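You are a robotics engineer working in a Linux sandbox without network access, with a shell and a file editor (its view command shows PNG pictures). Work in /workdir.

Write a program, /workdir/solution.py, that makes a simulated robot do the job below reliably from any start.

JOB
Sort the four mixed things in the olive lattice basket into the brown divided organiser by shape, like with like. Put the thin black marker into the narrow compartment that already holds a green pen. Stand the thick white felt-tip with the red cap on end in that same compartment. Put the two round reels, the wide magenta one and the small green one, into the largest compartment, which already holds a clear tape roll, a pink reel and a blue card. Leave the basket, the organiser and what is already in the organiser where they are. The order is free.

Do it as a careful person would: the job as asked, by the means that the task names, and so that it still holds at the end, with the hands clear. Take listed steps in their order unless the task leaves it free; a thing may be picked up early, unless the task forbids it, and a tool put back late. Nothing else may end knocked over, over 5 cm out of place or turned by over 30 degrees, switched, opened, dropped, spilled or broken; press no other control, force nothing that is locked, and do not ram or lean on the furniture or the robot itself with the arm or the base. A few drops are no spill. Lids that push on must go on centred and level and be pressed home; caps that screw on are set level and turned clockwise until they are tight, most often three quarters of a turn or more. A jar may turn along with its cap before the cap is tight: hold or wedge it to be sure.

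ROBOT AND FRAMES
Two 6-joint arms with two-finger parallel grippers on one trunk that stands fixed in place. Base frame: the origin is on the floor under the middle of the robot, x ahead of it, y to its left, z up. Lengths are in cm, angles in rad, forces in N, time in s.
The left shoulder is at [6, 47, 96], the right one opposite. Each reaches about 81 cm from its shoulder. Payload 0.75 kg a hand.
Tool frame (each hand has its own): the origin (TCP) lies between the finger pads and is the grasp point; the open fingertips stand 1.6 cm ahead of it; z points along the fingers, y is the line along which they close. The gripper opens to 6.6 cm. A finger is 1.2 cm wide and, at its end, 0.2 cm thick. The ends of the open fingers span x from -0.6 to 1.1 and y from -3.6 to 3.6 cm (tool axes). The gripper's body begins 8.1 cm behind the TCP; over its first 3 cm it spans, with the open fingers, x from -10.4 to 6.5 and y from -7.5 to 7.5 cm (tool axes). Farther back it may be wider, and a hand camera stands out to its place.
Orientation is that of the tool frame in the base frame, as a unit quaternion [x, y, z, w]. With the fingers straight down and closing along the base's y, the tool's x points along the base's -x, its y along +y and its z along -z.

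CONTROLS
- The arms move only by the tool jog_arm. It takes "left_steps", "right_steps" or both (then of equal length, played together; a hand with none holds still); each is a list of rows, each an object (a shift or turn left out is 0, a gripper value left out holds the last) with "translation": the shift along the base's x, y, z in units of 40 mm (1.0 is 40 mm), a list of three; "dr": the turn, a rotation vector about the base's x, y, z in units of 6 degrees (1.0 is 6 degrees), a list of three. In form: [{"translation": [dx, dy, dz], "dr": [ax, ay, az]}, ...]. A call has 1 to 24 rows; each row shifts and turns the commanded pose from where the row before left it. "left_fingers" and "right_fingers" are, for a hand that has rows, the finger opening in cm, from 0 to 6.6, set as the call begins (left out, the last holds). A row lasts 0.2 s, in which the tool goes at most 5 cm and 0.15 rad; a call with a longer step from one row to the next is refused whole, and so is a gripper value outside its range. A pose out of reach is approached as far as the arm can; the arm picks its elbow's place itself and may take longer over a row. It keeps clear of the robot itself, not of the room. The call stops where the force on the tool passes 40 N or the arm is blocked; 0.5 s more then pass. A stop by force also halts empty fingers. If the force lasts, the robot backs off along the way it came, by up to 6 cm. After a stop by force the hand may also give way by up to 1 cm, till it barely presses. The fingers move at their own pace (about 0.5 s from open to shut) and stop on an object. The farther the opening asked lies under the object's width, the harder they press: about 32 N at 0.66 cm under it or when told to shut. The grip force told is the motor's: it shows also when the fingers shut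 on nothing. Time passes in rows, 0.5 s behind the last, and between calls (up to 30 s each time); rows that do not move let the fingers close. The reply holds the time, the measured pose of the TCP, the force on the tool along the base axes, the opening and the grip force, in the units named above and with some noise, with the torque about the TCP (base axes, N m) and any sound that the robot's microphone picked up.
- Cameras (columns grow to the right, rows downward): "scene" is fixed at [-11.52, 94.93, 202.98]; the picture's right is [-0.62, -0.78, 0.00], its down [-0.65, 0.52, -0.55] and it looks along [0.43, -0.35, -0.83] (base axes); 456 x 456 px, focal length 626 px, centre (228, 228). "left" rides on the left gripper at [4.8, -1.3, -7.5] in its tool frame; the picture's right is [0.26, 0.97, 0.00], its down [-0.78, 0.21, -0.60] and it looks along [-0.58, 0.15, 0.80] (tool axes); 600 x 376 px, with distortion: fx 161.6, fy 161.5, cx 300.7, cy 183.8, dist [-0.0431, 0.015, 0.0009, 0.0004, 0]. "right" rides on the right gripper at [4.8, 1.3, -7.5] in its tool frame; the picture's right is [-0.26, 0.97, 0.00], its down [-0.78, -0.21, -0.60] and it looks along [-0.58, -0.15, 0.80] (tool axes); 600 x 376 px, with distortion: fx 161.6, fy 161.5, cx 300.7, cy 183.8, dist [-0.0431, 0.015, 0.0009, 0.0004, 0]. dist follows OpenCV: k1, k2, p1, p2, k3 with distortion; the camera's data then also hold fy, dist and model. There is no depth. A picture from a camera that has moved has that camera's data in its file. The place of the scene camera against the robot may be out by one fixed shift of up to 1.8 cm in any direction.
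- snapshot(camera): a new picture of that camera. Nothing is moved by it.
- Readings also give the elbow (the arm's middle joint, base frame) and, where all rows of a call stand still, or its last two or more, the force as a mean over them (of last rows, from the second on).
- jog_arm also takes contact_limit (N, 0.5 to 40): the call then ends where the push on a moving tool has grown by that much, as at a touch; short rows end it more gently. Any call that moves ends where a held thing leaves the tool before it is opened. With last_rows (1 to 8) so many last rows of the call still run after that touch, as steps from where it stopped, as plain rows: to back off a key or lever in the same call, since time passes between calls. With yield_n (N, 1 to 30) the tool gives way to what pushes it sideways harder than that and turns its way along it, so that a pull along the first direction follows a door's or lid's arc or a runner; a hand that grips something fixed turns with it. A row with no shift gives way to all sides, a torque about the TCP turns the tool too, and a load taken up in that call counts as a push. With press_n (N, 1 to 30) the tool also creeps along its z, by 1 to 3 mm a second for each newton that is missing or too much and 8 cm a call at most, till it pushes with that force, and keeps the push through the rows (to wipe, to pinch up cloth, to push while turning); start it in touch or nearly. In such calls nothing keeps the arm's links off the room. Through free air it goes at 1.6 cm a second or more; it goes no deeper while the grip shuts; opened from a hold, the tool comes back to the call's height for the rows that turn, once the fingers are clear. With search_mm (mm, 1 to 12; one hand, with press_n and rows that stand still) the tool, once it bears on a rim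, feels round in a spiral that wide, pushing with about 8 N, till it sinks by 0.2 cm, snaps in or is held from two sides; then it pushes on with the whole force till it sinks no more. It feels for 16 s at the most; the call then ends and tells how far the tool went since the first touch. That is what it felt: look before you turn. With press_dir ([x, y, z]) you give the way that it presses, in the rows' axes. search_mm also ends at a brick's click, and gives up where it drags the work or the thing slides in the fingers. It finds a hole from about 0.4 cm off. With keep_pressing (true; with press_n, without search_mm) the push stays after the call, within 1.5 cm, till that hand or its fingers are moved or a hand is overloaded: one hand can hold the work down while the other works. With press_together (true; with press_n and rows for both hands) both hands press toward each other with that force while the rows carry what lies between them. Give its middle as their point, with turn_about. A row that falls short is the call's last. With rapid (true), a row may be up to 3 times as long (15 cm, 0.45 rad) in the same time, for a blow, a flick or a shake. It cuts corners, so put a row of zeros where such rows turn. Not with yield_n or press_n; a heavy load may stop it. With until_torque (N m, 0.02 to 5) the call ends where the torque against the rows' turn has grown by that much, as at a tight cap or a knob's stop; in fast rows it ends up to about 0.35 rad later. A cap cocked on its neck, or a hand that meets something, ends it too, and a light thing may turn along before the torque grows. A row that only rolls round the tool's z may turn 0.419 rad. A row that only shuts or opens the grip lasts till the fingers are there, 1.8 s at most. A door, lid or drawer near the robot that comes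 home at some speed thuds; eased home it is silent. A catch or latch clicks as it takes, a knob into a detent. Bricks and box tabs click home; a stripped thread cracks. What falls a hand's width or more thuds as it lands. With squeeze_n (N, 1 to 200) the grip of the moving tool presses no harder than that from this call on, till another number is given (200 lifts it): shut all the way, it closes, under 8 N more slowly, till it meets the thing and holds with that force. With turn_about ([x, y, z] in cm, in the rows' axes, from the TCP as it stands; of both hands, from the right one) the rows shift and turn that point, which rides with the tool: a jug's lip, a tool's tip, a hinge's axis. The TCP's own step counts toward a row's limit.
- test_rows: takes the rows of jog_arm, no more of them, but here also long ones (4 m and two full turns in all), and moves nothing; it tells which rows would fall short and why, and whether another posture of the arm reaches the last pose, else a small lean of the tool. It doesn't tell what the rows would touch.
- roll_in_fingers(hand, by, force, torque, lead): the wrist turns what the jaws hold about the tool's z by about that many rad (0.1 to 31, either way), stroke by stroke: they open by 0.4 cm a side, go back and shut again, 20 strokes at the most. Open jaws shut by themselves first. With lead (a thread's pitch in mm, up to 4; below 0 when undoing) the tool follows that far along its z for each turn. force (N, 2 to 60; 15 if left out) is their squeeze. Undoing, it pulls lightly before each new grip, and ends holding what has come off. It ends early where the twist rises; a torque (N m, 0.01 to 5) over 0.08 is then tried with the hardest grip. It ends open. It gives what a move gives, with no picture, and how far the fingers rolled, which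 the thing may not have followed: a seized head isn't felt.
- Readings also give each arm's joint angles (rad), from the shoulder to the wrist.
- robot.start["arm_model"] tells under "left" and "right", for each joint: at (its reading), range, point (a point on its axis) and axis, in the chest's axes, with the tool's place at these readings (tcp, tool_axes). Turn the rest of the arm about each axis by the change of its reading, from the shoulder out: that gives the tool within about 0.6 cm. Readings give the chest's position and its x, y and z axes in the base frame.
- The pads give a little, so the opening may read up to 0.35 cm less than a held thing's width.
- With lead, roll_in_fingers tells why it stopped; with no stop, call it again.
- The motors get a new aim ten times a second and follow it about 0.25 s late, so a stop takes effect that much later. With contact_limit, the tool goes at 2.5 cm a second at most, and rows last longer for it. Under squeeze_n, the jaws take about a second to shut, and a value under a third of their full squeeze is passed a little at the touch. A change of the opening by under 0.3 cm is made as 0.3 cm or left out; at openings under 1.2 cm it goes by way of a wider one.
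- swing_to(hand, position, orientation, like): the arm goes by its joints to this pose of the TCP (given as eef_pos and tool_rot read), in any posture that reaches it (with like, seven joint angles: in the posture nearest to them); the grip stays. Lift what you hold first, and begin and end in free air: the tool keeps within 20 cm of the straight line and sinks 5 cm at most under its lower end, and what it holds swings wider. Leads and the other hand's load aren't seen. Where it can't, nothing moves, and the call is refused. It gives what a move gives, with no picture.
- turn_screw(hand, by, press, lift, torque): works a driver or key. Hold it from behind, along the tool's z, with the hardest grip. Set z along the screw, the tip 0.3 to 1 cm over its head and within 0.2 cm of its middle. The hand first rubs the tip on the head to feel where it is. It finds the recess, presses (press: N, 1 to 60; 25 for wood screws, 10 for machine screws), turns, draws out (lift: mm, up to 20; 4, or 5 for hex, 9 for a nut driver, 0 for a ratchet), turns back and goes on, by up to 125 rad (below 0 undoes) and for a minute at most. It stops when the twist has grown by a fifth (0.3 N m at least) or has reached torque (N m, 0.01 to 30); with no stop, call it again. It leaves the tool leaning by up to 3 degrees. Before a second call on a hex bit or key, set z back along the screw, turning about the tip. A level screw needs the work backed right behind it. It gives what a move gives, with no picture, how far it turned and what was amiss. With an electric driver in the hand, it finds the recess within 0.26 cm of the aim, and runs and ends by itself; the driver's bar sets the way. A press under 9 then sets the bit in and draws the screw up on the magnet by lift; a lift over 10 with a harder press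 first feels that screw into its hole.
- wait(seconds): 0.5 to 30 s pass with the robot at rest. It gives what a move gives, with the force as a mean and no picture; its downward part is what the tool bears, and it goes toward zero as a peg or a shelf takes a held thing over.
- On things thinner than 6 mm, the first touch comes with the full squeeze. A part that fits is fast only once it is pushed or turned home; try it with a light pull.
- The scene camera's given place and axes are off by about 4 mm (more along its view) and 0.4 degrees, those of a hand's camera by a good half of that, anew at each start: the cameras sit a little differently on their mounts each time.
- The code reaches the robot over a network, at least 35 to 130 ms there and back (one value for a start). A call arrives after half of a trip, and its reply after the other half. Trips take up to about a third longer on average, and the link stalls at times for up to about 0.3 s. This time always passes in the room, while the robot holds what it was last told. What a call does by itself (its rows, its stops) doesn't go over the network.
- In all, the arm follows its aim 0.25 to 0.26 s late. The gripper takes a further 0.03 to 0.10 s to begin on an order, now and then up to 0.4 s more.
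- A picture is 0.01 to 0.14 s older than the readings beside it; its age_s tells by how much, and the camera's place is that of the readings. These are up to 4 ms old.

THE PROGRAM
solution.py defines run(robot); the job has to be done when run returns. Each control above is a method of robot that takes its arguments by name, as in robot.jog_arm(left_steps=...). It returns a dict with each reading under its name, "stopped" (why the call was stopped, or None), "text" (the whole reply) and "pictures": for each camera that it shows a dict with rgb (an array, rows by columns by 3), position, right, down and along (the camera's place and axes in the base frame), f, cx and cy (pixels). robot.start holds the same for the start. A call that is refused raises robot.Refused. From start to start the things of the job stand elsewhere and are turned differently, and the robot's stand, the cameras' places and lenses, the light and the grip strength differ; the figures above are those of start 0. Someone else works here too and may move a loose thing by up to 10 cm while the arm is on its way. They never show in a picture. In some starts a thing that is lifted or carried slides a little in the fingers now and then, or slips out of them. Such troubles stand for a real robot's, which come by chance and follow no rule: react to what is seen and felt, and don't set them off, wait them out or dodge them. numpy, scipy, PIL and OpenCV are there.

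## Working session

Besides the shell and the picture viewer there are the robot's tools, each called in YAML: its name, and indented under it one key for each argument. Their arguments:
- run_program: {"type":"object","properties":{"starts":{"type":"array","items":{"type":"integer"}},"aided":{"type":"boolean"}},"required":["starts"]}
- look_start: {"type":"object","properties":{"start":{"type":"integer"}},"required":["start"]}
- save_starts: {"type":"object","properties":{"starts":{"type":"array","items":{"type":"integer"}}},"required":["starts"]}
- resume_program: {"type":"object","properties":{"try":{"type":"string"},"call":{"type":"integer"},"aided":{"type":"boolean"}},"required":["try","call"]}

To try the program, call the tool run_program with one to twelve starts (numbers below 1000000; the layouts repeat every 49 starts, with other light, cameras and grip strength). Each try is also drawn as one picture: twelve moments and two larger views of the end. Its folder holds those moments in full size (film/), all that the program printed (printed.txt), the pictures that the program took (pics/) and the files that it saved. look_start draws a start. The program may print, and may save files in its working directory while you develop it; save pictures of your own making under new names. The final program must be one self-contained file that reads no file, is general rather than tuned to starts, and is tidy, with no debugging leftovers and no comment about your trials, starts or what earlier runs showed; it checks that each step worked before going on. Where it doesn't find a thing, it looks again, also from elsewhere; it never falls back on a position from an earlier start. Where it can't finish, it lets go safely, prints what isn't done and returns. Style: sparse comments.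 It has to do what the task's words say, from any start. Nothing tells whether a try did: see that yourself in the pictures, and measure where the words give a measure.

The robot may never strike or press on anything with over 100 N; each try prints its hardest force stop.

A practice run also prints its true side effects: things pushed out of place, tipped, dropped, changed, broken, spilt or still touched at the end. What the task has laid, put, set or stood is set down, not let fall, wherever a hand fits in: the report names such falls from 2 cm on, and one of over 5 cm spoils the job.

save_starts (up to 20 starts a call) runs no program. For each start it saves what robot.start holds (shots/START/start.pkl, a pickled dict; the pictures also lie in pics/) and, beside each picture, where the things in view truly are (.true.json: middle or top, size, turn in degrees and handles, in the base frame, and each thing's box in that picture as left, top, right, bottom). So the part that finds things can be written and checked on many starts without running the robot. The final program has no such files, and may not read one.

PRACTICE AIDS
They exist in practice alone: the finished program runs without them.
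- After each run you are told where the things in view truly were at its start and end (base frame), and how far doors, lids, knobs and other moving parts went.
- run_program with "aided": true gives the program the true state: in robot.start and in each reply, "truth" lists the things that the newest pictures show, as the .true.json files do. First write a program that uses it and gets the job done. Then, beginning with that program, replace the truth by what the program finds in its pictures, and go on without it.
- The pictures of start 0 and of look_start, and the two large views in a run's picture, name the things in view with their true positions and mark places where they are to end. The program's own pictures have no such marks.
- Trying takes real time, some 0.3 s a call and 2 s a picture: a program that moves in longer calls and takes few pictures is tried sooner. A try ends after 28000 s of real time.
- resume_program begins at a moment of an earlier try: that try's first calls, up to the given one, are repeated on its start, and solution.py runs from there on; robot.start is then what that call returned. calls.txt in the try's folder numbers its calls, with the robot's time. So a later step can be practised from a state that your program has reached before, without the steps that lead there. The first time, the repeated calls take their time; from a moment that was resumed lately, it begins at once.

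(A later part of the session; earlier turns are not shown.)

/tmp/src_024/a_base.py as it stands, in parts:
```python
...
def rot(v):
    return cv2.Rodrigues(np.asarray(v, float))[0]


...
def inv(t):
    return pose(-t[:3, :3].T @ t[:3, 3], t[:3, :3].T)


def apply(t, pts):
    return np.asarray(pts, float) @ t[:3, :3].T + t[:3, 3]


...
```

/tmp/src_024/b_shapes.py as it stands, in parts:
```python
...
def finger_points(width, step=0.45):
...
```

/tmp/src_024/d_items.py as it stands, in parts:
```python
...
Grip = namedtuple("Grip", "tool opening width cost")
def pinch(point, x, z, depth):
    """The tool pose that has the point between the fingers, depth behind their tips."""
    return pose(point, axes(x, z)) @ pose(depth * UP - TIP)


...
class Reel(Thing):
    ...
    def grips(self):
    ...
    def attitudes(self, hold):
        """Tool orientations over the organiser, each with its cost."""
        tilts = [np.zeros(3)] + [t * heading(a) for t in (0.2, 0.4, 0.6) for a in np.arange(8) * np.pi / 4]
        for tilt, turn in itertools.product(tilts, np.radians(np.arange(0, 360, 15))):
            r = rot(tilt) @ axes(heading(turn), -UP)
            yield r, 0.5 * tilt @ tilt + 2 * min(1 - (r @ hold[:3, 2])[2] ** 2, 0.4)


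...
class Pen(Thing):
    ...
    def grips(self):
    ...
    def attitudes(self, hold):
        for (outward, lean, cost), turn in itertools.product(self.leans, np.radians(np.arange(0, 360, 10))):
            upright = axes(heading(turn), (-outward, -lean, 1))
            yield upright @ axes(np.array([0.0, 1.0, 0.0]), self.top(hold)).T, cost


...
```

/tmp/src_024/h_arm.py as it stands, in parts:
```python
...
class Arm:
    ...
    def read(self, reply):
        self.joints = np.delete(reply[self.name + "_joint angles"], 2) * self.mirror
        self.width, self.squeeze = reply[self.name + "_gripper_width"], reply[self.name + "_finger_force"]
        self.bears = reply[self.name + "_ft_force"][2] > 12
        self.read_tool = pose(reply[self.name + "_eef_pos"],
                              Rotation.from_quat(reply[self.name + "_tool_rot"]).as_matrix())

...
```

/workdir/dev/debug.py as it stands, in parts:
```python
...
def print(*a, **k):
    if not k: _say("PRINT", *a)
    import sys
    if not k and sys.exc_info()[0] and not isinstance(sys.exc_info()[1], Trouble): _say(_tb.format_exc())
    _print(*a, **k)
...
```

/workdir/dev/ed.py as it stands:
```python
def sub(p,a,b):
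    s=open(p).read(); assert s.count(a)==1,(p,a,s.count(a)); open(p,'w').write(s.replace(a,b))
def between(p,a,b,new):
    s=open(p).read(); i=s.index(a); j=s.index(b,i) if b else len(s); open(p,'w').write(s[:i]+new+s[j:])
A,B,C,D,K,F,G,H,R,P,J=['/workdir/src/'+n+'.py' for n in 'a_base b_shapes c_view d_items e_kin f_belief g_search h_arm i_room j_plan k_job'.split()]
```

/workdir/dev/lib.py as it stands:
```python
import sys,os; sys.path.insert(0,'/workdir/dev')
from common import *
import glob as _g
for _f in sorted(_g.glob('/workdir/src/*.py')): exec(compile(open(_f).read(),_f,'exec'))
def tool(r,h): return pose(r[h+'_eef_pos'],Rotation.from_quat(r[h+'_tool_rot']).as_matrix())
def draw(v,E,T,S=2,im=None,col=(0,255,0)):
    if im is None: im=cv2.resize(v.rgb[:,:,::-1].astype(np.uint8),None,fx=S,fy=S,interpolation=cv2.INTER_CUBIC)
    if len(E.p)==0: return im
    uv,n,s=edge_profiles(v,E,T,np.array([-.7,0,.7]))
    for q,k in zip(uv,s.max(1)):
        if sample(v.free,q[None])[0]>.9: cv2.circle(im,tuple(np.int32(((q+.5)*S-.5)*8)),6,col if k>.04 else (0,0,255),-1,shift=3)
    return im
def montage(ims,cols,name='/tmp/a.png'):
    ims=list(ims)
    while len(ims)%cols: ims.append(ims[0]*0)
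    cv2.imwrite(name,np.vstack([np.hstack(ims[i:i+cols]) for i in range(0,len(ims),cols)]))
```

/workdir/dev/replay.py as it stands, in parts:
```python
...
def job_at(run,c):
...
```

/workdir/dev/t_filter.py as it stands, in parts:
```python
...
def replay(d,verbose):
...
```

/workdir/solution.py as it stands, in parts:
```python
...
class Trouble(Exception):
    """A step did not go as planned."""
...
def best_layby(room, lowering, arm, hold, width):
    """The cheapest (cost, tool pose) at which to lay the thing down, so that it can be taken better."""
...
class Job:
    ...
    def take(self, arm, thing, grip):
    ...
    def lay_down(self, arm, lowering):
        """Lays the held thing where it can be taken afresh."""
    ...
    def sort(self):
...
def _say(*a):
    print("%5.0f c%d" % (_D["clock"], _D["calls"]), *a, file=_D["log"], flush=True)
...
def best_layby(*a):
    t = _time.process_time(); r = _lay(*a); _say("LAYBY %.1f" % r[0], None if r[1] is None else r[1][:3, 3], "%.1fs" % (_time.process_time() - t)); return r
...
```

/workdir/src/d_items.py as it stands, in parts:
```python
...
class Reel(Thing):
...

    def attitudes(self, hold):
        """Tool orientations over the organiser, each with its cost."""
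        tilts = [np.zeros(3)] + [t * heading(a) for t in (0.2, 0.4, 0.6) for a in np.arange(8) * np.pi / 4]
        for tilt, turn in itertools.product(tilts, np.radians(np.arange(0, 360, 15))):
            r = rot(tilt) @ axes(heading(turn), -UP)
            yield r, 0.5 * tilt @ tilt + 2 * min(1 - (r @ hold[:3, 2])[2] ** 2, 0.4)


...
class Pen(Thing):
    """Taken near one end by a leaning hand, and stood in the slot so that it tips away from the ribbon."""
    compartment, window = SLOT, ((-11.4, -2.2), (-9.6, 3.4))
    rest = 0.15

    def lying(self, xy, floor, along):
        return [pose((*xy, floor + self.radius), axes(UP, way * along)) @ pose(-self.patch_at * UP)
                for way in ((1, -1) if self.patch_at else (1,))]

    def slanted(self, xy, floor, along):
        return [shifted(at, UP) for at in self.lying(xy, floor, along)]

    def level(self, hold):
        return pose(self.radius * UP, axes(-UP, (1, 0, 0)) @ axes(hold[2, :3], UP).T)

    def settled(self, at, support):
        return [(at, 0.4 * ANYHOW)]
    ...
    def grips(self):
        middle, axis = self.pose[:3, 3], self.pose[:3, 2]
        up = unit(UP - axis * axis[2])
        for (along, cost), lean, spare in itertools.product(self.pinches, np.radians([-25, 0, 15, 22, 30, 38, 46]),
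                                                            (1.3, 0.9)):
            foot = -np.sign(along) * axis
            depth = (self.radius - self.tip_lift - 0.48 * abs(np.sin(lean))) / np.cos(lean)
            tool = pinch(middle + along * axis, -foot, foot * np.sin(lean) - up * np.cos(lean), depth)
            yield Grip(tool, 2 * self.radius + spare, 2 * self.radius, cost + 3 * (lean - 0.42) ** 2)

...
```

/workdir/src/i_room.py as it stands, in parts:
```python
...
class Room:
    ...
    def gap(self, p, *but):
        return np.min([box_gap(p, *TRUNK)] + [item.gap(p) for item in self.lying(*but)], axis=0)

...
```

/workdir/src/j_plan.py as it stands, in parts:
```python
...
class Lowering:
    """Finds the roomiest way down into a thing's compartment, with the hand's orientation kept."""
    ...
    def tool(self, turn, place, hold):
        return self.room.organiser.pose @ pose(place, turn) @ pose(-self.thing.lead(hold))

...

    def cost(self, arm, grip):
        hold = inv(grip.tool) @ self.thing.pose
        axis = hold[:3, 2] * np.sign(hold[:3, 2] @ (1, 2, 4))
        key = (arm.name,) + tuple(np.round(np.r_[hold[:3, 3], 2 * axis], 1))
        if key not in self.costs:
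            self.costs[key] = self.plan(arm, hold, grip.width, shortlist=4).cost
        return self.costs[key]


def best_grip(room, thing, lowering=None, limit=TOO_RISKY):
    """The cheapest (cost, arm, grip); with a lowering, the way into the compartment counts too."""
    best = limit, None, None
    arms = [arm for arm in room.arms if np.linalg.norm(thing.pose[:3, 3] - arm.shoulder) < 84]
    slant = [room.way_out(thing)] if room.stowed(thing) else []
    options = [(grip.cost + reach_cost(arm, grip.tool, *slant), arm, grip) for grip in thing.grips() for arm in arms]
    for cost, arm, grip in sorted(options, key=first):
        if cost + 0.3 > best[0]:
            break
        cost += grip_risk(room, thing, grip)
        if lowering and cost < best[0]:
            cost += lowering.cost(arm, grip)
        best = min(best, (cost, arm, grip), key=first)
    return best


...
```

View /workdir/runs/027_start35/film.png

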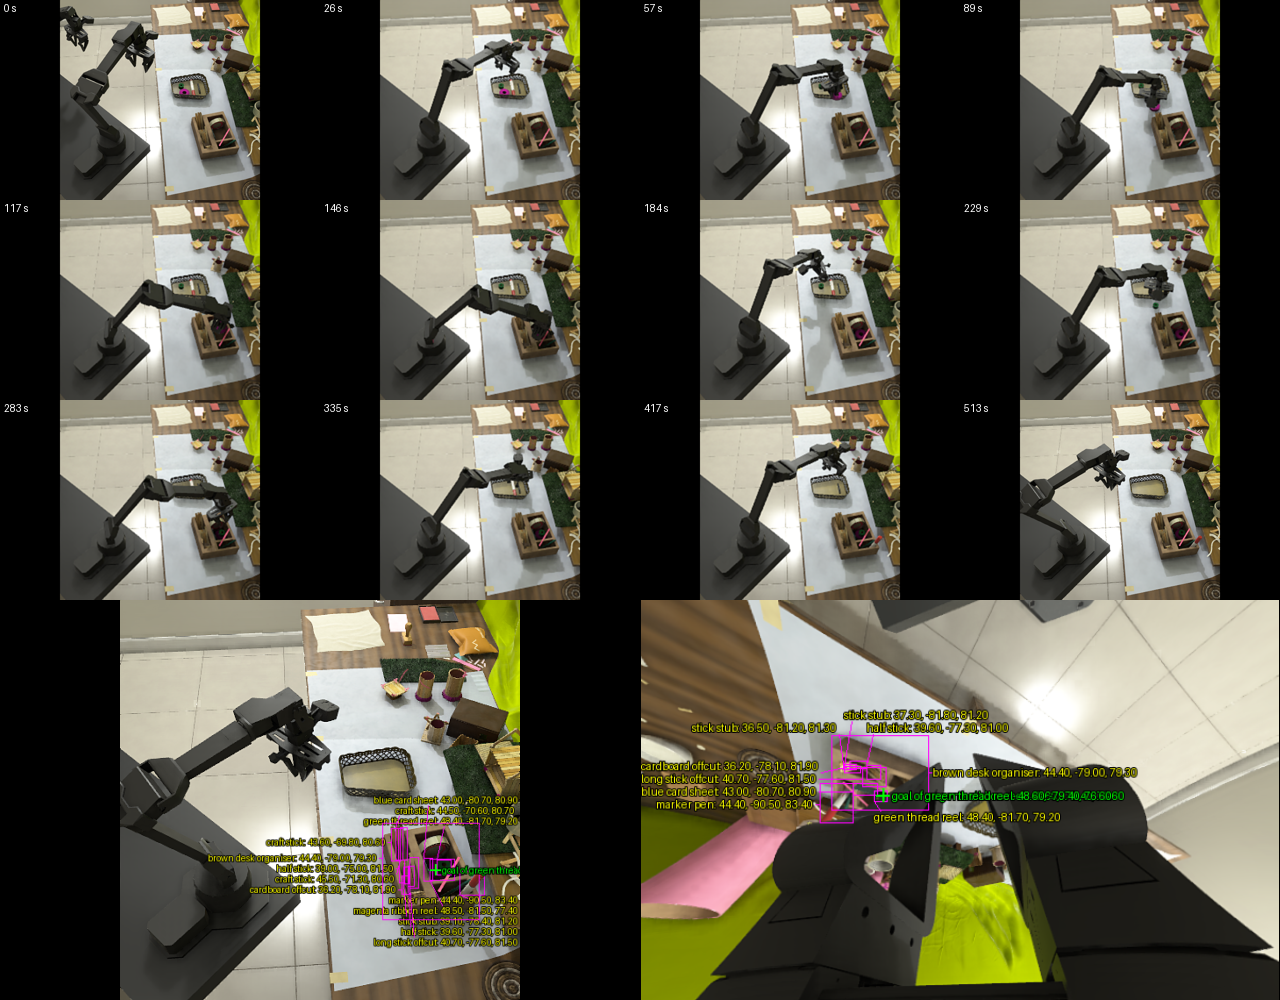

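```bash
cd /workdir && awk '$1>=444 && $1<=482' runs/027_start35/debug.txt | cut -c1-210; echo; awk '$1>=70 && $1<=175' runs/027_start34/debug.txt | cut -c1-210; awk '$1>=335 && $1<=352' runs/027_start36/debug.txt | cut -c1-210
```

```text
  444 c262 PRINT INJECT slip black marker move 2 at [63.63, -60.65, 86.19] w 0.0
  444 c262 travel TROUBLE the black marker slipped out
  444 c262 PRINT Note: the black marker slipped out.
  447 c263    reach z 91.8 left [-0.77  0.35 -3.13] rot 3.0 n 2 lag [ -2  24 -26  -4  13   1] F 10 q3 1.02
  447 c263 STATE sort_one
  450 c265 TRAVEL right [ 59.95 -59.23  95.  ] z [ 0.19 -0.04 -0.98] q [-0.24  0.61  1.09  0.07  1.25  0.02] left [-0.38  0.09  1.09]
  452 c266    fingers 6.60 -> 6.60
  452 c267 VIEW 47 right [ 60.18 -59.31  93.9 ]
  452 c267    track basket True [0.9] [ 63.38 -49.59  76.05]  off [ 1.02 -0.07  0.11 -3.85 -0.4  -1.81] 0.1s
  452 c267    track basket True [0.9] [ 63.32 -49.6   76.05]  off [ 1.03 -0.05  0.13 -3.89 -0.41 -1.83] 0.1s
  452 c267    find_thing black marker True ['c0.63/0.42', 0.93, 0.0] [ 59.02 -53.97  76.83] err [-0.28 -1.37  0.03] tilt 0.0/0 off [ 1.03 -0.07  0.12 -3.92 -0.36 -1.84] 0.3s
  452 c267    track black marker True [0.93] [ 59.01 -53.97  76.83] err [-0.29 -1.37  0.03] tilt 0.0/0 off [ 1.03 -0.08  0.11 -3.93 -0.33 -1.84] 0.1s
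  452 c267 GRIP black marker 25.0 0.1s
  452 c267 GRIP black marker 25.0 0.1s
  452 c267 PRINT Note: there is no safe grip on the black marker.
  452 c267 STATE sort_one
  455 c268 TRAVEL right [ 57.03 -53.71  95.  ] z [ 0.1  -0.01 -1.  ] q [-0.15  0.51  1.21  0.07  1.33  0.03] left [ 0.   -0.03  0.02]
  455 c269 VIEW 48 right [ 57.05 -53.69  94.99]
  455 c269    track basket True [0.94] [ 63.31 -49.55  76.05]  off [ 1.06 -0.11  0.22 -4.04 -0.27 -1.62] 0.1s
  455 c269    track black marker True [0.91] [ 58.91 -53.95  76.83] err [-0.39 -1.35  0.03] tilt 0.0/0 off [ 1.09 -0.19  0.21 -4.39 -0.12 -1.44] 0.1s
  455 c269 GRIP black marker 25.0 0.3s
  455 c269 GRIP black marker 24.8 right [ 57.1  -50.98  78.2 ] z [ 0.26 -0.43 -0.87] 1.96 0.1s
  455 c269 LAYBY 2.1 [ 62.4  -51.58  78.46] 2.3s
  455 c269 PRINT Note: there is no safe grip on the black marker.
  455 c269 STATE sort_one
  459 c270 TRAVEL right [ 56.93 -53.69  95.  ] z [ 0.1  -0.01 -1.  ] q [-0.15  0.51  1.21  0.07  1.33  0.03] left [ 0.11  0.04 -0.05]
  459 c271 VIEW 49 right [ 56.86 -53.73  95.07]
  459 c271    track basket True [0.95] [ 63.29 -49.67  76.05]  off [ 1.09 -0.18  0.22 -4.37 -0.18 -1.44] 0.1s
  459 c271    track black marker True [0.94] [ 58.9  -53.95  76.83] err [-0.4  -1.35  0.03] tilt 0.0/0 off [ 1.09 -0.2   0.21 -4.48 -0.14 -1.45] 0.1s
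  459 c271 GRIP black marker 25.0 0.3s
  459 c271 GRIP black marker 24.6 right [ 57.09 -50.98  78.2 ] z [ 0.26 -0.43 -0.87] 2.3600000000000003 0.1s
  459 c271 LAYBY 2.1 [ 62.4  -51.58  78.46] 2.1s
  459 c271 PRINT Note: there is no safe grip on the black marker.
  459 c271 STATE sort_one
  463 c272 TRAVEL right [ 56.92 -53.69  95.  ] z [ 0.1  -0.01 -1.  ] q [-0.15  0.5   1.22  0.08  1.32  0.02] left [-0.07 -0.04 -0.09]
  463 c273 VIEW 50 right [ 56.99 -53.64  95.09]
  463 c273    track basket True [0.95] [ 63.29 -49.71  76.05]  off [ 1.09 -0.2   0.21 -4.42 -0.16 -1.46] 0.1s
  463 c273    track black marker True [0.96] [ 58.9  -53.93  76.83] err [-0.4  -1.33  0.03] tilt 0.0/0 off [ 1.09 -0.2   0.21 -4.44 -0.17 -1.5 ] 0.1s
  463 c273 GRIP black marker 24.6 right [ 57.1  -50.96  78.2 ] z [ 0.26 -0.43 -0.87] 2.3600000000000003 0.6s
  463 c273 GRIP black marker 23.9 right [ 57.1  -50.96  78.2 ] z [ 0.26 -0.43 -0.87] 2.3600000000000003 0.1s
  463 c273 LAYBY 2.1 [ 62.4  -51.58  78.46] 2.0s
  470 c274 TRAVEL right [ 57.1  -50.96  85.2 ] z [ 0.26 -0.43 -0.87] q [ 0.08  0.55  1.58 -0.55  0.88  1.53] left [-0.11  0.01 -0.35]
  472 c275    fingers 2.36 -> 2.38
  472 c275    reach z 85.2 left [-0.14 -0.07 -0.12] rot 0.8 n 0 lag [-4  6  0  9 -3 -6] F 6 q3 1.58
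  472 c276 VIEW 51 right [ 57.31 -50.97  85.34]
  472 c276    track black marker True [0.78, 0.89, 'exp'] [ 58.75 -53.77  76.82] err [-0.55 -1.17  0.02] tilt 0.0/0 off [ 0.84 -0.33  0.37 -4.55  1.39 -1.63] 0.2s
  472 c276    track basket True [0.38, 0.95, 'new'] [ 62.37 -49.78  76.06]  off [ 0.83 -0.27  0.35 -4.58  1.41 -1.71] 0.2s
  472 c276 take TROUBLE the way to the black marker is not free
  472 c276 PRINT Note: the way to the black marker is not free.
  475 c277    reach z 91.3 left [ 1.18 -0.05  1.08] rot 2.0 n 1 lag [-3 43 12  0 -2  4] F 9 q3 1.55
  475 c277 STATE sort_one
  479 c278 TRAVEL right [ 55.91 -53.67  95.  ] z [ 0.1  -0.01 -1.  ] q [-0.14  0.48  1.27  0.07  1.27  0.03] left [-0.01 -0.08  0.3 ]
  480 c279    fingers 6.60 -> 6.60
  480 c280 VIEW 52 right [ 55.99 -53.58  94.89]
  480 c280    track basket True [0.94] [ 62.4  -49.75  76.06]  off [ 0.8  -0.41  0.29 -4.32  1.17 -1.69] 0.1s
  480 c280    track black marker True [0.95] [ 57.95 -53.84  76.82] err [-1.35 -1.24  0.02] tilt 0.0/0 off [ 0.8  -0.4   0.29 -4.34  1.13 -1.71] 0.1s
  480 c280 GRIP black marker 25.0 0.4s
  480 c280 GRIP black marker 24.6 right [ 56.5  -51.33  78.2 ] z [ 0.19 -0.32 -0.93] 2.3600000000000003 0.1s
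  480 c280 LAYBY 2.9 [ 60.49 -52.13  78.45] 1.6s
  480 c280 PRINT Note: there is no safe grip on the black marker.
  480 c280 STATE sort_one

   70 c29 PRINT INJECT slip magenta reel move 2 at [56.1, -53.24, 86.83] w 0.0
   70 c29 travel TROUBLE the magenta reel slipped out
   70 c29 PRINT Note: the magenta reel slipped out.
   73 c30    reach z 92.8 left [-0.33  0.04 -0.76] rot 1.1 n 2 lag [ 0 44  0  0  1  0] F 9 q3 1.36
   73 c30 STATE sort_one
   75 c32 TRAVEL right [ 55.89 -53.25  95.  ] z [ 0. -0. -1.] q [-0.11  0.54  1.17 -0.02  1.43  0.03] left [ 0.19 -0.09  0.35]
   78 c33    fingers 6.60 -> 6.61
   78 c34 VIEW 8 right [ 55.71 -53.26  94.59]
   78 c34    track basket True [0.97] [ 63.65 -49.5   76.01]  off [-0.71  0.22 -0.59  1.24  0.96 -1.08] 0.1s
   78 c34    find_thing magenta reel True ['c0.63', 0.49, 'c0.42', 0.49, 0.49, 0.82, 0.92, 0.62] [ 52.1  -55.71  77.38] err [-0.   -0.41 -1.72] tilt 74.9/104 off [-0.72  0.21 -0.63  1.19  1.08 -1.07] 0.7s
   78 c34    track magenta reel True [0.94] [ 52.1  -55.74  77.21] err [-0.   -0.44 -1.89] tilt 74.5/104 off [-0.72  0.2  -0.63  1.18  1.09 -1.07] 0.1s
   78 c34    track green reel True [0.97] [ 61.97 -44.99  77.3 ] err [ 0.17 -0.09 -0.  ] tilt 0.0/0 off [-0.72  0.2  -0.63  1.2   1.07 -1.06] 0.1s
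   78 c34    track white felt-tip True [0.99] [ 65.03 -51.11  77.2 ] err [ 0.03 -0.21  0.  ] tilt 0.0/0 off [-0.7   0.17 -0.64  1.16  1.08 -1.22] 0.1s
   78 c34    track basket True [0.95] [ 63.61 -49.55  76.01]  off [-0.69  0.18 -0.63  1.11  1.03 -1.18] 0.1s
   78 c34    find_thing black marker False ['c0.49/0.43/0.21/0.18', None, 0.83, None, 0.48, 'c0.53/0.39/0.36/0.33', None, 0.83] None  off [-0.69  0.18 -0.63  1.11  1.03 -1.18] 0.7s
   78 c34 GRIP magenta reel 5.7 right [ 51.58 -56.47  80.22] z [ 0.23  0.13 -0.96] 3.0 1.1s
   85 c35 TRAVEL right [ 51.58 -56.47  87.22] z [ 0.23  0.13 -0.96] q [-0.27  0.38  1.72  0.24  0.85  0.64] left [-0.24 -0.   -0.15]
   87 c36    fingers 3.00 -> 3.01
   87 c36    reach z 87.2 left [-0.26  0.09 -0.25] rot 0.7 n 0 lag [ 1 42  1 -4  0  0] F 11 q3 1.72
   87 c37 VIEW 9 right [ 51.76 -56.54  87.48]
   87 c37    track magenta reel True [0.84, 0.84] [ 52.11 -55.81  77.27] err [ 0.01 -0.51 -1.83] tilt 74.2/104 off [-0.65  0.18 -0.31  0.83  1.2  -1.08] 0.2s
   87 c37    track basket True [0.55, None] [ 63.6  -49.58  76.01]  off [-0.66  0.15 -0.27  0.84  1.06 -1.12] 0.1s
   91 c39    reach z 83.2 left [-0.07  0.15  0.03] rot 0.9 n 2 lag [-6  5 -5  6 10 -3] F 7 q3 1.77
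   91 c40 VIEW 10 right [ 51.55 -56.66  83.21]
   91 c40    track magenta reel True [0.74, 0.74] [ 52.17 -55.8   77.21] err [ 0.07 -0.5  -1.89] tilt 74.0/104 off [-0.67  0.15 -0.22  0.89  1.01 -1.11] 0.1s
   93 c41    reach z 81.6 left [-0.05 -0.05  0.02] rot 0.4 n 1 lag [-4  0  9  0  3 -5] F 11 q3 1.77
   97 c44    reach z 80.2 left [0.04 0.02 0.04] rot 0.6 n 3 lag [ 1  5 11  1 -2 -4] F 14 q3 1.77
   98 c45    fingers 0.00 -> 1.54
  101 c46    reach z 87.2 left [-0.   -0.08  0.05] rot 0.8 n 1 lag [ 0 44 10 -1 -2  0] F 10 q3 1.72
  101 c47 VIEW 11 right [ 51.52 -56.42  87.16]
  101 c47    held True 0.55 ['0.53/0.03', '0.54/0.07'] was [0.32 0.   3.07] [ 0.  1. -0.] now [0.32 0.   3.07] [ 0.  1. -0.] w 1.50 err [ 0.38 -0.34 -1.9 ] tilt 74.4/108
  101 c47 TAKEN magenta reel
  101 c47 STATE stow
  101 c47 PLAN cost 3.7 tilt 11 z [-0.2   0.   -0.98] [[-2.2, 1.4, 12.7], [-2.2, 1.4, 10.5], [-2.2, 1.4, 8.7], [-2.0, -0.3, 3.7]]
  106 c48 TRAVEL right [ 41.78 -72.15  91.82] z [ 0.12 -0.16 -0.98] q [-0.57  0.23  1.77 -0.1   0.94  0.42] left [-0.05 -0.07  0.03]
  106 c49 VIEW 12 right [ 41.78 -72.07  91.78]
  106 c49    held True 0.59 ['0.58/0.04', '0.60/0.33'] was [0.32 0.   3.07] [ 0.  1. -0.] now [0.32 0.   3.07] [ 0.  1. -0.] w 1.50 err [ 0.16 -0.81 -2.  ] tilt 90.0/92
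  106 c49    track organiser True [0.94] [ 41.74 -69.8   75.98]  off [-0.49 -0.16 -0.38  1.07  0.77 -0.8 ] 0.1s
  109 c51    reach z 91.8 left [ 0.1  -0.01 -0.02] rot 0.1 n 2 lag [-1  3  9  5  2 -4] F 15 q3 1.78
  112 c53    reach z 89.6 left [-0.05  0.03 -0.07] rot 0.2 n 2 lag [-3  2 -2  0  4 -6] F 5 q3 1.81
  112 c54 VIEW 13 right [ 41.75 -72.18  89.65]
  112 c54    held True 0.63 ['0.61/0.04', '0.62/0.06'] was [0.32 0.   3.07] [ 0.  1. -0.] now [0.32 0.   3.07] [ 0.  1. -0.] w 1.50 err [ 0.42 -0.83 -1.52] tilt 89.9/91
  112 c54    track organiser True [0.9] [ 41.79 -69.83  75.98]  off [-0.5  -0.02 -0.43  1.21  0.72 -0.88] 0.1s
  112 c54    reach z 89.6 left [ 0.    0.   -0.01] rot 0.2 n 0 lag [-3  1  0 -2  4 -3] F 5 q3 1.81
  114 c56    reach z 88.7 left [0.01 0.03 0.01] rot 0.9 n 2 lag [-3  8 10  2  0 -2] F 13 q3 1.84
  119 c60    reach z 87.8 left [0.1  0.03 0.1 ] rot 0.5 n 4 lag [-5  5 15  2 -4  0] F 11 q3 1.83
  119 c61 VIEW 14 right [ 41.67 -72.2   87.68]
  119 c61    held True 0.63 ['0.62/0.02', '0.63/0.10'] was [0.32 0.   3.07] [ 0.  1. -0.] now [0.32 0.   3.07] [ 0.  1. -0.] w 1.50 err [ 0.42 -0.74 -1.7 ] tilt 89.6/91
  119 c61    track organiser True [0.89, None] [ 41.8  -69.84  75.98]  off [-0.51 -0.06 -0.4   1.18  0.55 -0.94] 0.2s
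  119 c61    reach z 87.8 left [0.12 0.05 0.05] rot 0.2 n 0 lag [-5  3 18  0 -6  1] F 11 q3 1.83
  125 c65    reach z 86.9 left [ 0.24 -0.2   0.22] rot 0.5 n 4 lag [-4  7  3  5 -4 -8] F 4 q3 1.87
  127 c67    reach z 86.0 left [-0.05 -0.02 -0.07] rot 0.6 n 2 lag [-4  3  8  3  4 -1] F 14 q3 1.84
  127 c68 VIEW 15 right [ 41.89 -71.98  86.03]
  127 c68    held True 0.61 ['0.61/0.02', '0.63/0.34'] was [0.32 0.   3.07] [ 0.  1. -0.] now [0.32 0.   3.07] [ 0.  1. -0.] w 1.50 err [ 0.53 -0.83 -1.64] tilt 89.5/91
  127 c68    track organiser True [0.9, None] [ 41.81 -69.85  75.98]  off [-0.53 -0.13 -0.31  1.25  0.54 -0.99] 0.1s
  127 c68    reach z 86.0 left [ 0.02 -0.04 -0.07] rot 0.5 n 0 lag [-4  1 10  0  1  2] F 14 q3 1.85
  130 c70    reach z 85.1 left [ 0.02 -0.01  0.07] rot 1.4 n 2 lag [ -5   5  11   8  -1 -15] F 13 q3 1.89
  134 c73    reach z 84.2 left [-0.09 -0.09 -0.06] rot 0.6 n 3 lag [-5  6 11  7  0 -7] F 13 q3 1.85
  138 c76    reach z 83.3 left [-0.08 -0.03 -0.05] rot 0.3 n 3 lag [ 0  4  9  6  0 -7] F 14 q3 1.86
  140 c78    reach z 82.8 left [ 0.03 -0.01 -0.01] rot 0.6 n 2 lag [-3  6  7  5  2 -2] F 14 q3 1.85
  140 c78 STATE let_go
  143 c79    fingers 2.35 -> 2.31
  146 c81    reach z 83.8 left [-0.07 -0.   -0.11] rot 2.4 n 2 lag [-4  6 10  0  0  0] F 14 q3 1.80
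  146 c82 VIEW 16 right [ 43.14 -71.18  83.95]
  146 c82 LET GO [-1.79 -0.24  6.34] ['0.28/0.09']
  148 c83    reach z 85.1 left [-0.17 -0.01 -0.18] rot 0.3 n 1 lag [ 0 44 -6  2  6 -5] F 17 q3 1.86
  149 c84    reach z 86.0 left [-0.06  0.01 -0.13] rot 1.5 n 1 lag [ 1 41 10  2  1 -3] F 9 q3 1.82
  150 c85    reach z 86.9 left [0.06 0.01 0.18] rot 3.1 n 1 lag [ 1 41 16 -2 -5  1] F 10 q3 1.80
  151 c86    reach z 87.8 left [ 0.11 -0.06  0.04] rot 0.4 n 1 lag [ 2 44 -5 -3 11  0] F 18 q3 1.83
  154 c88    reach z 88.7 left [-0.03  0.05 -0.04] rot 0.9 n 2 lag [ 0 38 -7  3 11 -7] F 16 q3 1.80
  155 c89    reach z 89.6 left [0.01 0.04 0.01] rot 2.2 n 1 lag [-1 37 12  0 -1  0] F 8 q3 1.77
  156 c90    reach z 91.8 left [ 0.18 -0.05  0.01] rot 0.3 n 1 lag [ 0 39  1 -3 -3 -2] F 17 q3 1.78
  156 c90 DESCEND True
  156 c90 STATE check
  159 c91 TRAVEL right [ 44.73 -73.91  95.  ] z [ 0. -0. -1.] q [-0.6   0.42  1.36 -0.02  1.36  0.02] left [ 0.02 -0.02 -0.14]
  162 c92    fingers 6.60 -> 6.54
  162 c93 VIEW 17 right [ 44.6  -73.86  95.21]
  162 c93    track organiser True [0.98] [ 41.8  -69.84  75.98]  off [-0.52 -0.19 -0.3   1.26  0.64 -0.72] 0.2s
  162 c93    find_settled magenta reel True [0.43, 0.91, 'exp'] [ 43.6  -71.49  79.82] err [ 0.2  -0.39  0.32] tilt 88.9/90 off [-0.6  -0.17 -0.34  1.29  0.66 -0.8 ] 0.3s
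  162 c93 CHECK [('magenta', (array([-2.05, -0.61,  2.9 ]), 'yaw', 0.0, 'tilt', 90))]
  162 c93 STATE sort_one
  167 c94 TRAVEL right [ 58.13 -45.19  95.  ] z [ 0.2   0.01 -0.98] q [ 0.04  0.47  1.3  -0.02  1.16  0.01] left [-0.19  0.18  0.09]
  167 c95 VIEW 18 right [ 58.34 -45.38  94.92]
  167 c95    track basket True [0.98] [ 63.72 -49.57  76.02]  off [-0.61 -0.09 -0.27  1.29  0.72 -0.86] 0.1s
  167 c95    track green reel True [1.0] [ 62.06 -45.03  77.3 ] err [ 0.26 -0.13 -0.  ] tilt 0.0/0 off [-0.62 -0.11 -0.29  1.33  0.7  -0.8 ] 0.1s
  167 c95    track white felt-tip True [0.94] [ 65.16 -51.15  77.2 ] err [ 0.16 -0.25  0.  ] tilt 0.0/0 off [-0.62 -0.08 -0.31  1.26  0.74 -0.79] 0.1s
  167 c95    track basket True [0.98] [ 63.71 -49.58  76.02]  off [-0.62 -0.06 -0.3   1.27  0.72 -0.81] 0.1s
  167 c95    find_thing black marker True ['c0.49/0.28/0.27/0.26', 0.91, 0.33, None, None] [ 67.85 -53.81  76.83] err [-0.05 -0.11  0.03] tilt 0.0/0 off [-0.62 -0.06 -0.3   1.27  0.72 -0.81] 0.3s
  167 c95 GRIP green reel 1.7 right [ 62.26 -45.05  78.72] z [ 0.25 -0.   -0.97] 4.6 6.8s
  336 c199 TRAVEL left [45.94 67.73 87.91] z [-0.05  0.15 -0.99] q [ 0.4   0.44  1.59  0.2   1.15 -1.53] left [-0.11  0.14  0.04]
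  338 c200    fingers 3.10 -> 3.08
  338 c200    reach z 87.9 left [-0.05  0.17  0.1 ] rot 0.3 n 0 lag [ 1  5  0 -3  0  4] F 4 q3 1.60
  338 c201 VIEW 38 left [45.85 67.58 87.8 ]
  338 c201    track white felt-tip True [0.91] [45.63 68.45 79.32] err [ 0.63 -0.35 -0.18] tilt 21.6/64 off [ 0.35 -0.94  0.93 -2.01 -2.84 -1.02] 0.1s
  338 c201    track basket True [0.83, 0.91] [43.47 70.76 76.05]  off [ 0.35 -0.93  0.92 -2.06 -2.83 -0.91] 0.2s
  340 c202    reach z 84.1 left [-0.06 -0.12 -0.1 ] rot 0.4 n 1 lag [-2  6 -6 -1  4  1] F 7 q3 1.64
  340 c203 VIEW 39 left [45.77 67.81 84.15]
  340 c203    track white felt-tip True [0.87, 0.88] [45.6  68.51 79.36] err [ 0.6  -0.29 -0.14] tilt 21.7/64 off [ 0.28 -0.78  0.91 -1.9  -2.82 -1.04] 0.2s
  342 c204    reach z 82.5 left [-0.02  0.05  0.03] rot 0.3 n 1 lag [  0   9 -10  -3   9   6] F 7 q3 1.65
  343 c205    reach z 81.1 left [ 0.08 -0.01 -0.  ] rot 0.2 n 1 lag [ 1  8 -9 -7 10 10] F 7 q3 1.66
  345 c206    fingers 0.00 -> 1.56
  348 c207 STOPPED stopped in row 7 (left hand): the held thing left the tool; the commanded pose is now the measured one : [23.09, 54.51, 120.2]
  348 c207 reach TROUBLE the white felt-tip slipped out
  348 c207 take TROUBLE the white felt-tip slipped out
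  348 c207 PRINT Note: the white felt-tip slipped out.
  350 c208    reach z 91.4 left [ 0.29  0.02 -0.27] rot 0.4 n 2 lag [ 0 24  7  5 -7 -7] F 10 q3 1.57
  350 c208 STATE sort_one
```

```bash
cd /workdir && python - <<'E'
exec(open('dev/ed.py').read())
between(D,'''        for (along, cost), lean, spare in itertools.product(self.pinches''','''    def attitudes(self, hold):
        for (outward''','''        for (along, cost), lean, (spare, roll) in itertools.product(self.pinches, self.LEANS, self.ROLLS):
            foot, opening = -np.sign(along) * axis, 2 * self.radius + spare
            lowest = self.radius - self.tip_lift - opening / 2 * abs(np.sin(roll))
            depth = (lowest / np.cos(roll) - 0.48 * abs(np.sin(lean))) / np.cos(lean)
            z = rot(roll * axis) @ (foot * np.sin(lean) - up * np.cos(lean))
            if depth > 0.1:
                yield Grip(pinch(middle + along * axis, -foot, z, depth), opening, 2 * self.radius,
                           cost + 3 * (lean - 0.42) ** 2 + 20 * abs(roll))

''')
sub(D,'''    rest = 0.15

''','''    rest = 0.15
    LEANS = np.radians([-25, 0, 15, 22, 30, 38, 46])
    # Spare opening and roll; the rolled grips get at a pen that lies close to a wall.
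    ROLLS = ((1.3, 0), (0.9, 0), (0.8, 0.25), (0.8, -0.25))

''')
sub(P,'''for grip in thing.grips() for arm in arms]''','''
               for grip in thing.grips() if grip.cost < limit for arm in arms]''')
s=open(P).read().replace("arm, grip) \n","arm, grip)\n"); open(P,'w').write(s)
E
ls runs/027_start35/state* | tr '\n' ' '; cat > /tmp/t.py <<'E'
exec(open('/workdir/dev/replay.py').read())
for c in (269,273,280,284,288):
    job=job_at('027_start35',c); r=job.room; t=r.things[3]
    print(c,'wall gap',r.basket.gap(apply(t.pose,t.ends)).round(2))
    cost,arm,g=best_grip(r,t); print('  easy',cost, g and (g.opening,g.cost,g.tool[:3,2], apply(g.tool,finger_points(round(g.opening,1)))[:,2].min(), (inv(g.tool)@t.pose)[:3,3]))
    cost,arm,g=best_grip(r,t,Lowering(r,t)); print('  full',cost, g and (g.opening,g.cost,g.tool[:3,2]))
E
python /tmp/t.py
```

```text
runs/027_start35/state_c111.pkl runs/027_start35/state_c115.pkl runs/027_start35/state_c133.pkl runs/027_start35/state_c156.pkl runs/027_start35/state_c163.pkl runs/027_start35/state_c166.pkl runs/027_start35/state_c186.pkl runs/027_start35/state_c205.pkl runs/027_start35/state_c23.pkl runs/027_start35/state_c235.pkl runs/027_start35/state_c238.pkl runs/027_start35/state_c242.pkl runs/027_start35/state_c259.pkl runs/027_start35/state_c26.pkl runs/027_start35/state_c263.pkl runs/027_start35/state_c267.pkl runs/027_start35/state_c269.pkl runs/027_start35/state_c271.pkl runs/027_start35/state_c277.pkl runs/027_start35/state_c280.pkl runs/027_start35/state_c282.pkl runs/027_start35/state_c284.pkl runs/027_start35/state_c286.pkl runs/027_start35/state_c43.pkl runs/027_start35/state_c77.pkl runs/027_start35/state_c9.pkl runs/027_start35/state_c90.pkl runs/027_start35/state_c94.pkl 269 wall gap [1.27 0.63]
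  easy 13.939461623924865 (1.86, np.float64(6.3292), array([-0.21, -0.13, -0.97]), np.float64(76.3573696074422), array([-2.73,  0.  ,  1.41]))
  full 25.0 NoneTraceback (most recent call last):
  File "/tmp/t.py", line 3, in <module>
    job=job_at('027_start35',c); r=job.room; t=r.things[3]
  File "<string>", line 30, in job_at
FileNotFoundError: [Errno 2] No such file or directory: '/workdir/runs/027_start35/state_c273.pkl'
```

```bash
cd /workdir && python - <<'E'
exec(open('dev/ed.py').read())
between(J,'''        if cost > thing.par + 2.5:''','''        if arm is not room.nearest_arm''','''        if cost > thing.par + 2.5:
            easiest, giver, handy = best_grip(room, thing)
            if giver is None:
                raise Trouble(f"there is no safe grip on the {thing.name}")
            detour = easiest + best_layby(room, lowering, giver, inv(handy.tool) @ thing.pose, handy.width)[0]
            if arm is None or detour < cost - 2:
                self.take(giver, thing, handy)
                return self.lay_down(giver, lowering)
''')
E
cat dev/exp.py; ls dev/*.py; cat > /tmp/s1.py <<'E'
job.begin = lambda: None
job.sort()
_say("PRINT placed", [t.name for t in job.placed])
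E
python dev/exp.py 027_start35 263 /tmp/s1.py; tail -12 solution.py | cut -c1-150
```

```text
# exp.py RUN CALL script.py : solution.py that restores the state of RUN at CALL and runs experiment(job)
import glob,sys,base64,zlib
s=''.join(open(f).read() for f in sorted(glob.glob('/workdir/src/*.py')))+open('/workdir/dev/debug.py').read()
st=open(glob.glob('/workdir/runs/%s*/state_c%s.pkl'%tuple(sys.argv[1:3]))[0],'rb').read()
s+='\nimport base64,zlib\n_STATE=%r\n'%base64.b64encode(zlib.compress(st))+open(sys.argv[3]).read()
s+='\ndef _run(robot):\n    experiment(_restore(robot,_pk.loads(zlib.decompress(base64.b64decode(_STATE)))))\n'
open('/workdir/solution.py','w').write(s);compile(s,'s','exec')
dev/ba_org.py
dev/build.py
dev/common.py
dev/debug.py
dev/ed.py
dev/exp.py
dev/inject.py
dev/kin.py
dev/lib.py
dev/m.py
dev/replay.py
dev/s.py
dev/t_clear.py
dev/t_dark.py
dev/t_filter.py
dev/t_force.py
dev/t_plan.py
dev/t_scene.py
dev/t_things.py
dev/tab.py
dev/z.py
            c = np.array(T[n].get("centre", T[n].get("top")))
            if n in _D.setdefault("was", {}) and np.abs(c - _D["was"][n]).max() > 0.15: _say("   MOVED", n, c - _D["was"][n]); _D["was"][n] = c
            _D["was"].setdefault(n, c)

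import base64,zlib
_STATE=b'eJzsfAlUTe3bflIJ5Q2hjAnJlFSUoedJ85mnfaKE0ISkCQmpUKGMSYVKKkMhhaLaO5QhZciUOTSYReah/o+j29t5X33ra31r/b71X+s7z3qtd+29zzn79Ozrua/rvq/7CVHaVjFTQfZaE
job.begin = lambda: None
job.sort()
_say("PRINT placed", [t.name for t in job.placed])

def _run(robot):
    experiment(_restore(robot,_pk.loads(zlib.decompress(base64.b64decode(_STATE)))))
```

```bash
cd /workdir && cat > /tmp/s1.py <<'E'
def experiment(job):
    job.begin = lambda: None
    job.sort()
    _say("PRINT placed", [t.name for t in job.placed])
E
python dev/exp.py 027_start35 263 /tmp/s1.py; sed -n 255,270p runs/027_start35/calls.txt | cut -c1-120; tail -2 runs/027_start35/calls.txt | cut -c1-120
```

```text
255 433.1 s jog_arm
256 434.2 s jog_arm
257 436.0 s jog_arm
258 438.4 s jog_arm
259 438.4 s snapshot
260 440.9 s jog_arm
261 442.5 s jog_arm
262 444.2 s jog_arm
263 447.0 s jog_arm
264 447.8 s swing_to
265 450.0 s jog_arm
266 451.9 s jog_arm
267 452.0 s snapshot
268 454.7 s jog_arm
269 454.7 s snapshot
270 459.0 s jog_arm
294 508.6 s jog_arm
295 513.2 s jog_arm
```

resume_program:
  try: "027_start35"
  call: 263
  aided: true

```text
start 35: the program ran to its end; ended at 582 s after 87 calls; force stops 0; side effects: magenta ribbon reel was let fall 2 cm into its place; picture: runs/028_start35/film.png
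truly, at the start (base frame, cm): black marker middle [67.9, -53.7, 76.8], turned -135.0 degrees; marker pen middle [65.1, -50.9, 77.2], turned -135.0 degrees; magenta ribbon reel middle [58.9, -49.7, 77.1], turned -135.0 degrees; organiser big compartment top [48.6, -79.4, 76.6], turned 54.0 degrees; green thread reel middle [61.9, -44.9, 77.3], turned -135.0 degrees; craft stick middle [43.6, -69.8, 80.6], turned 51.0 degrees; craft stick middle [44.5, -70.6, 80.7], turned 51.0 degrees
truly, at the end (base frame, cm): black marker middle [42.0, -87.4, 79.6], turned 161.0 degrees; marker pen middle [44.4, -90.5, 83.4], turned -53.0 degrees; magenta ribbon reel middle [48.5, -81.5, 77.4], turned 127.0 degrees; organiser big compartment top [48.6, -79.4, 76.6], turned 54.0 degrees; green thread reel middle [48.4, -81.7, 79.2], turned 51.0 degrees; craft stick middle [43.6, -69.8, 80.6], turned 51.0 degrees; half stick middle [39.0, -75.0, 81.5], turned 51.0 degrees; craft stick middle [44.5, -70.6, 80.7], turned 51.0 degrees; cardboard offcut middle [36.2, -78.1, 81.9], turned 140.0 degrees; stick stub middle [39.1, -76.4, 81.2], turned 50.0 degrees; craft stick middle [45.5, -71.3, 80.6], turned 51.0 degrees; half stick middle [39.6, -77.3, 81.0], turned 51.0 degrees; long stick offcut middle [40.7, -77.6, 81.5], turned 51.0 degrees; stick stub middle [37.3, -81.8, 81.2], turned -126.0 degrees; blue card sheet middle [43.0, -80.7, 80.9], its own corners [[42.4, -83.5, 76.6], [45.7, -79.7, 76.6], [43.5, -77.8, 85.1], [40.5, -81.8, 85.2]], 38% lying open; brown desk organiser middle [44.4, -79.0, 79.3], turned 54.0 degrees
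```

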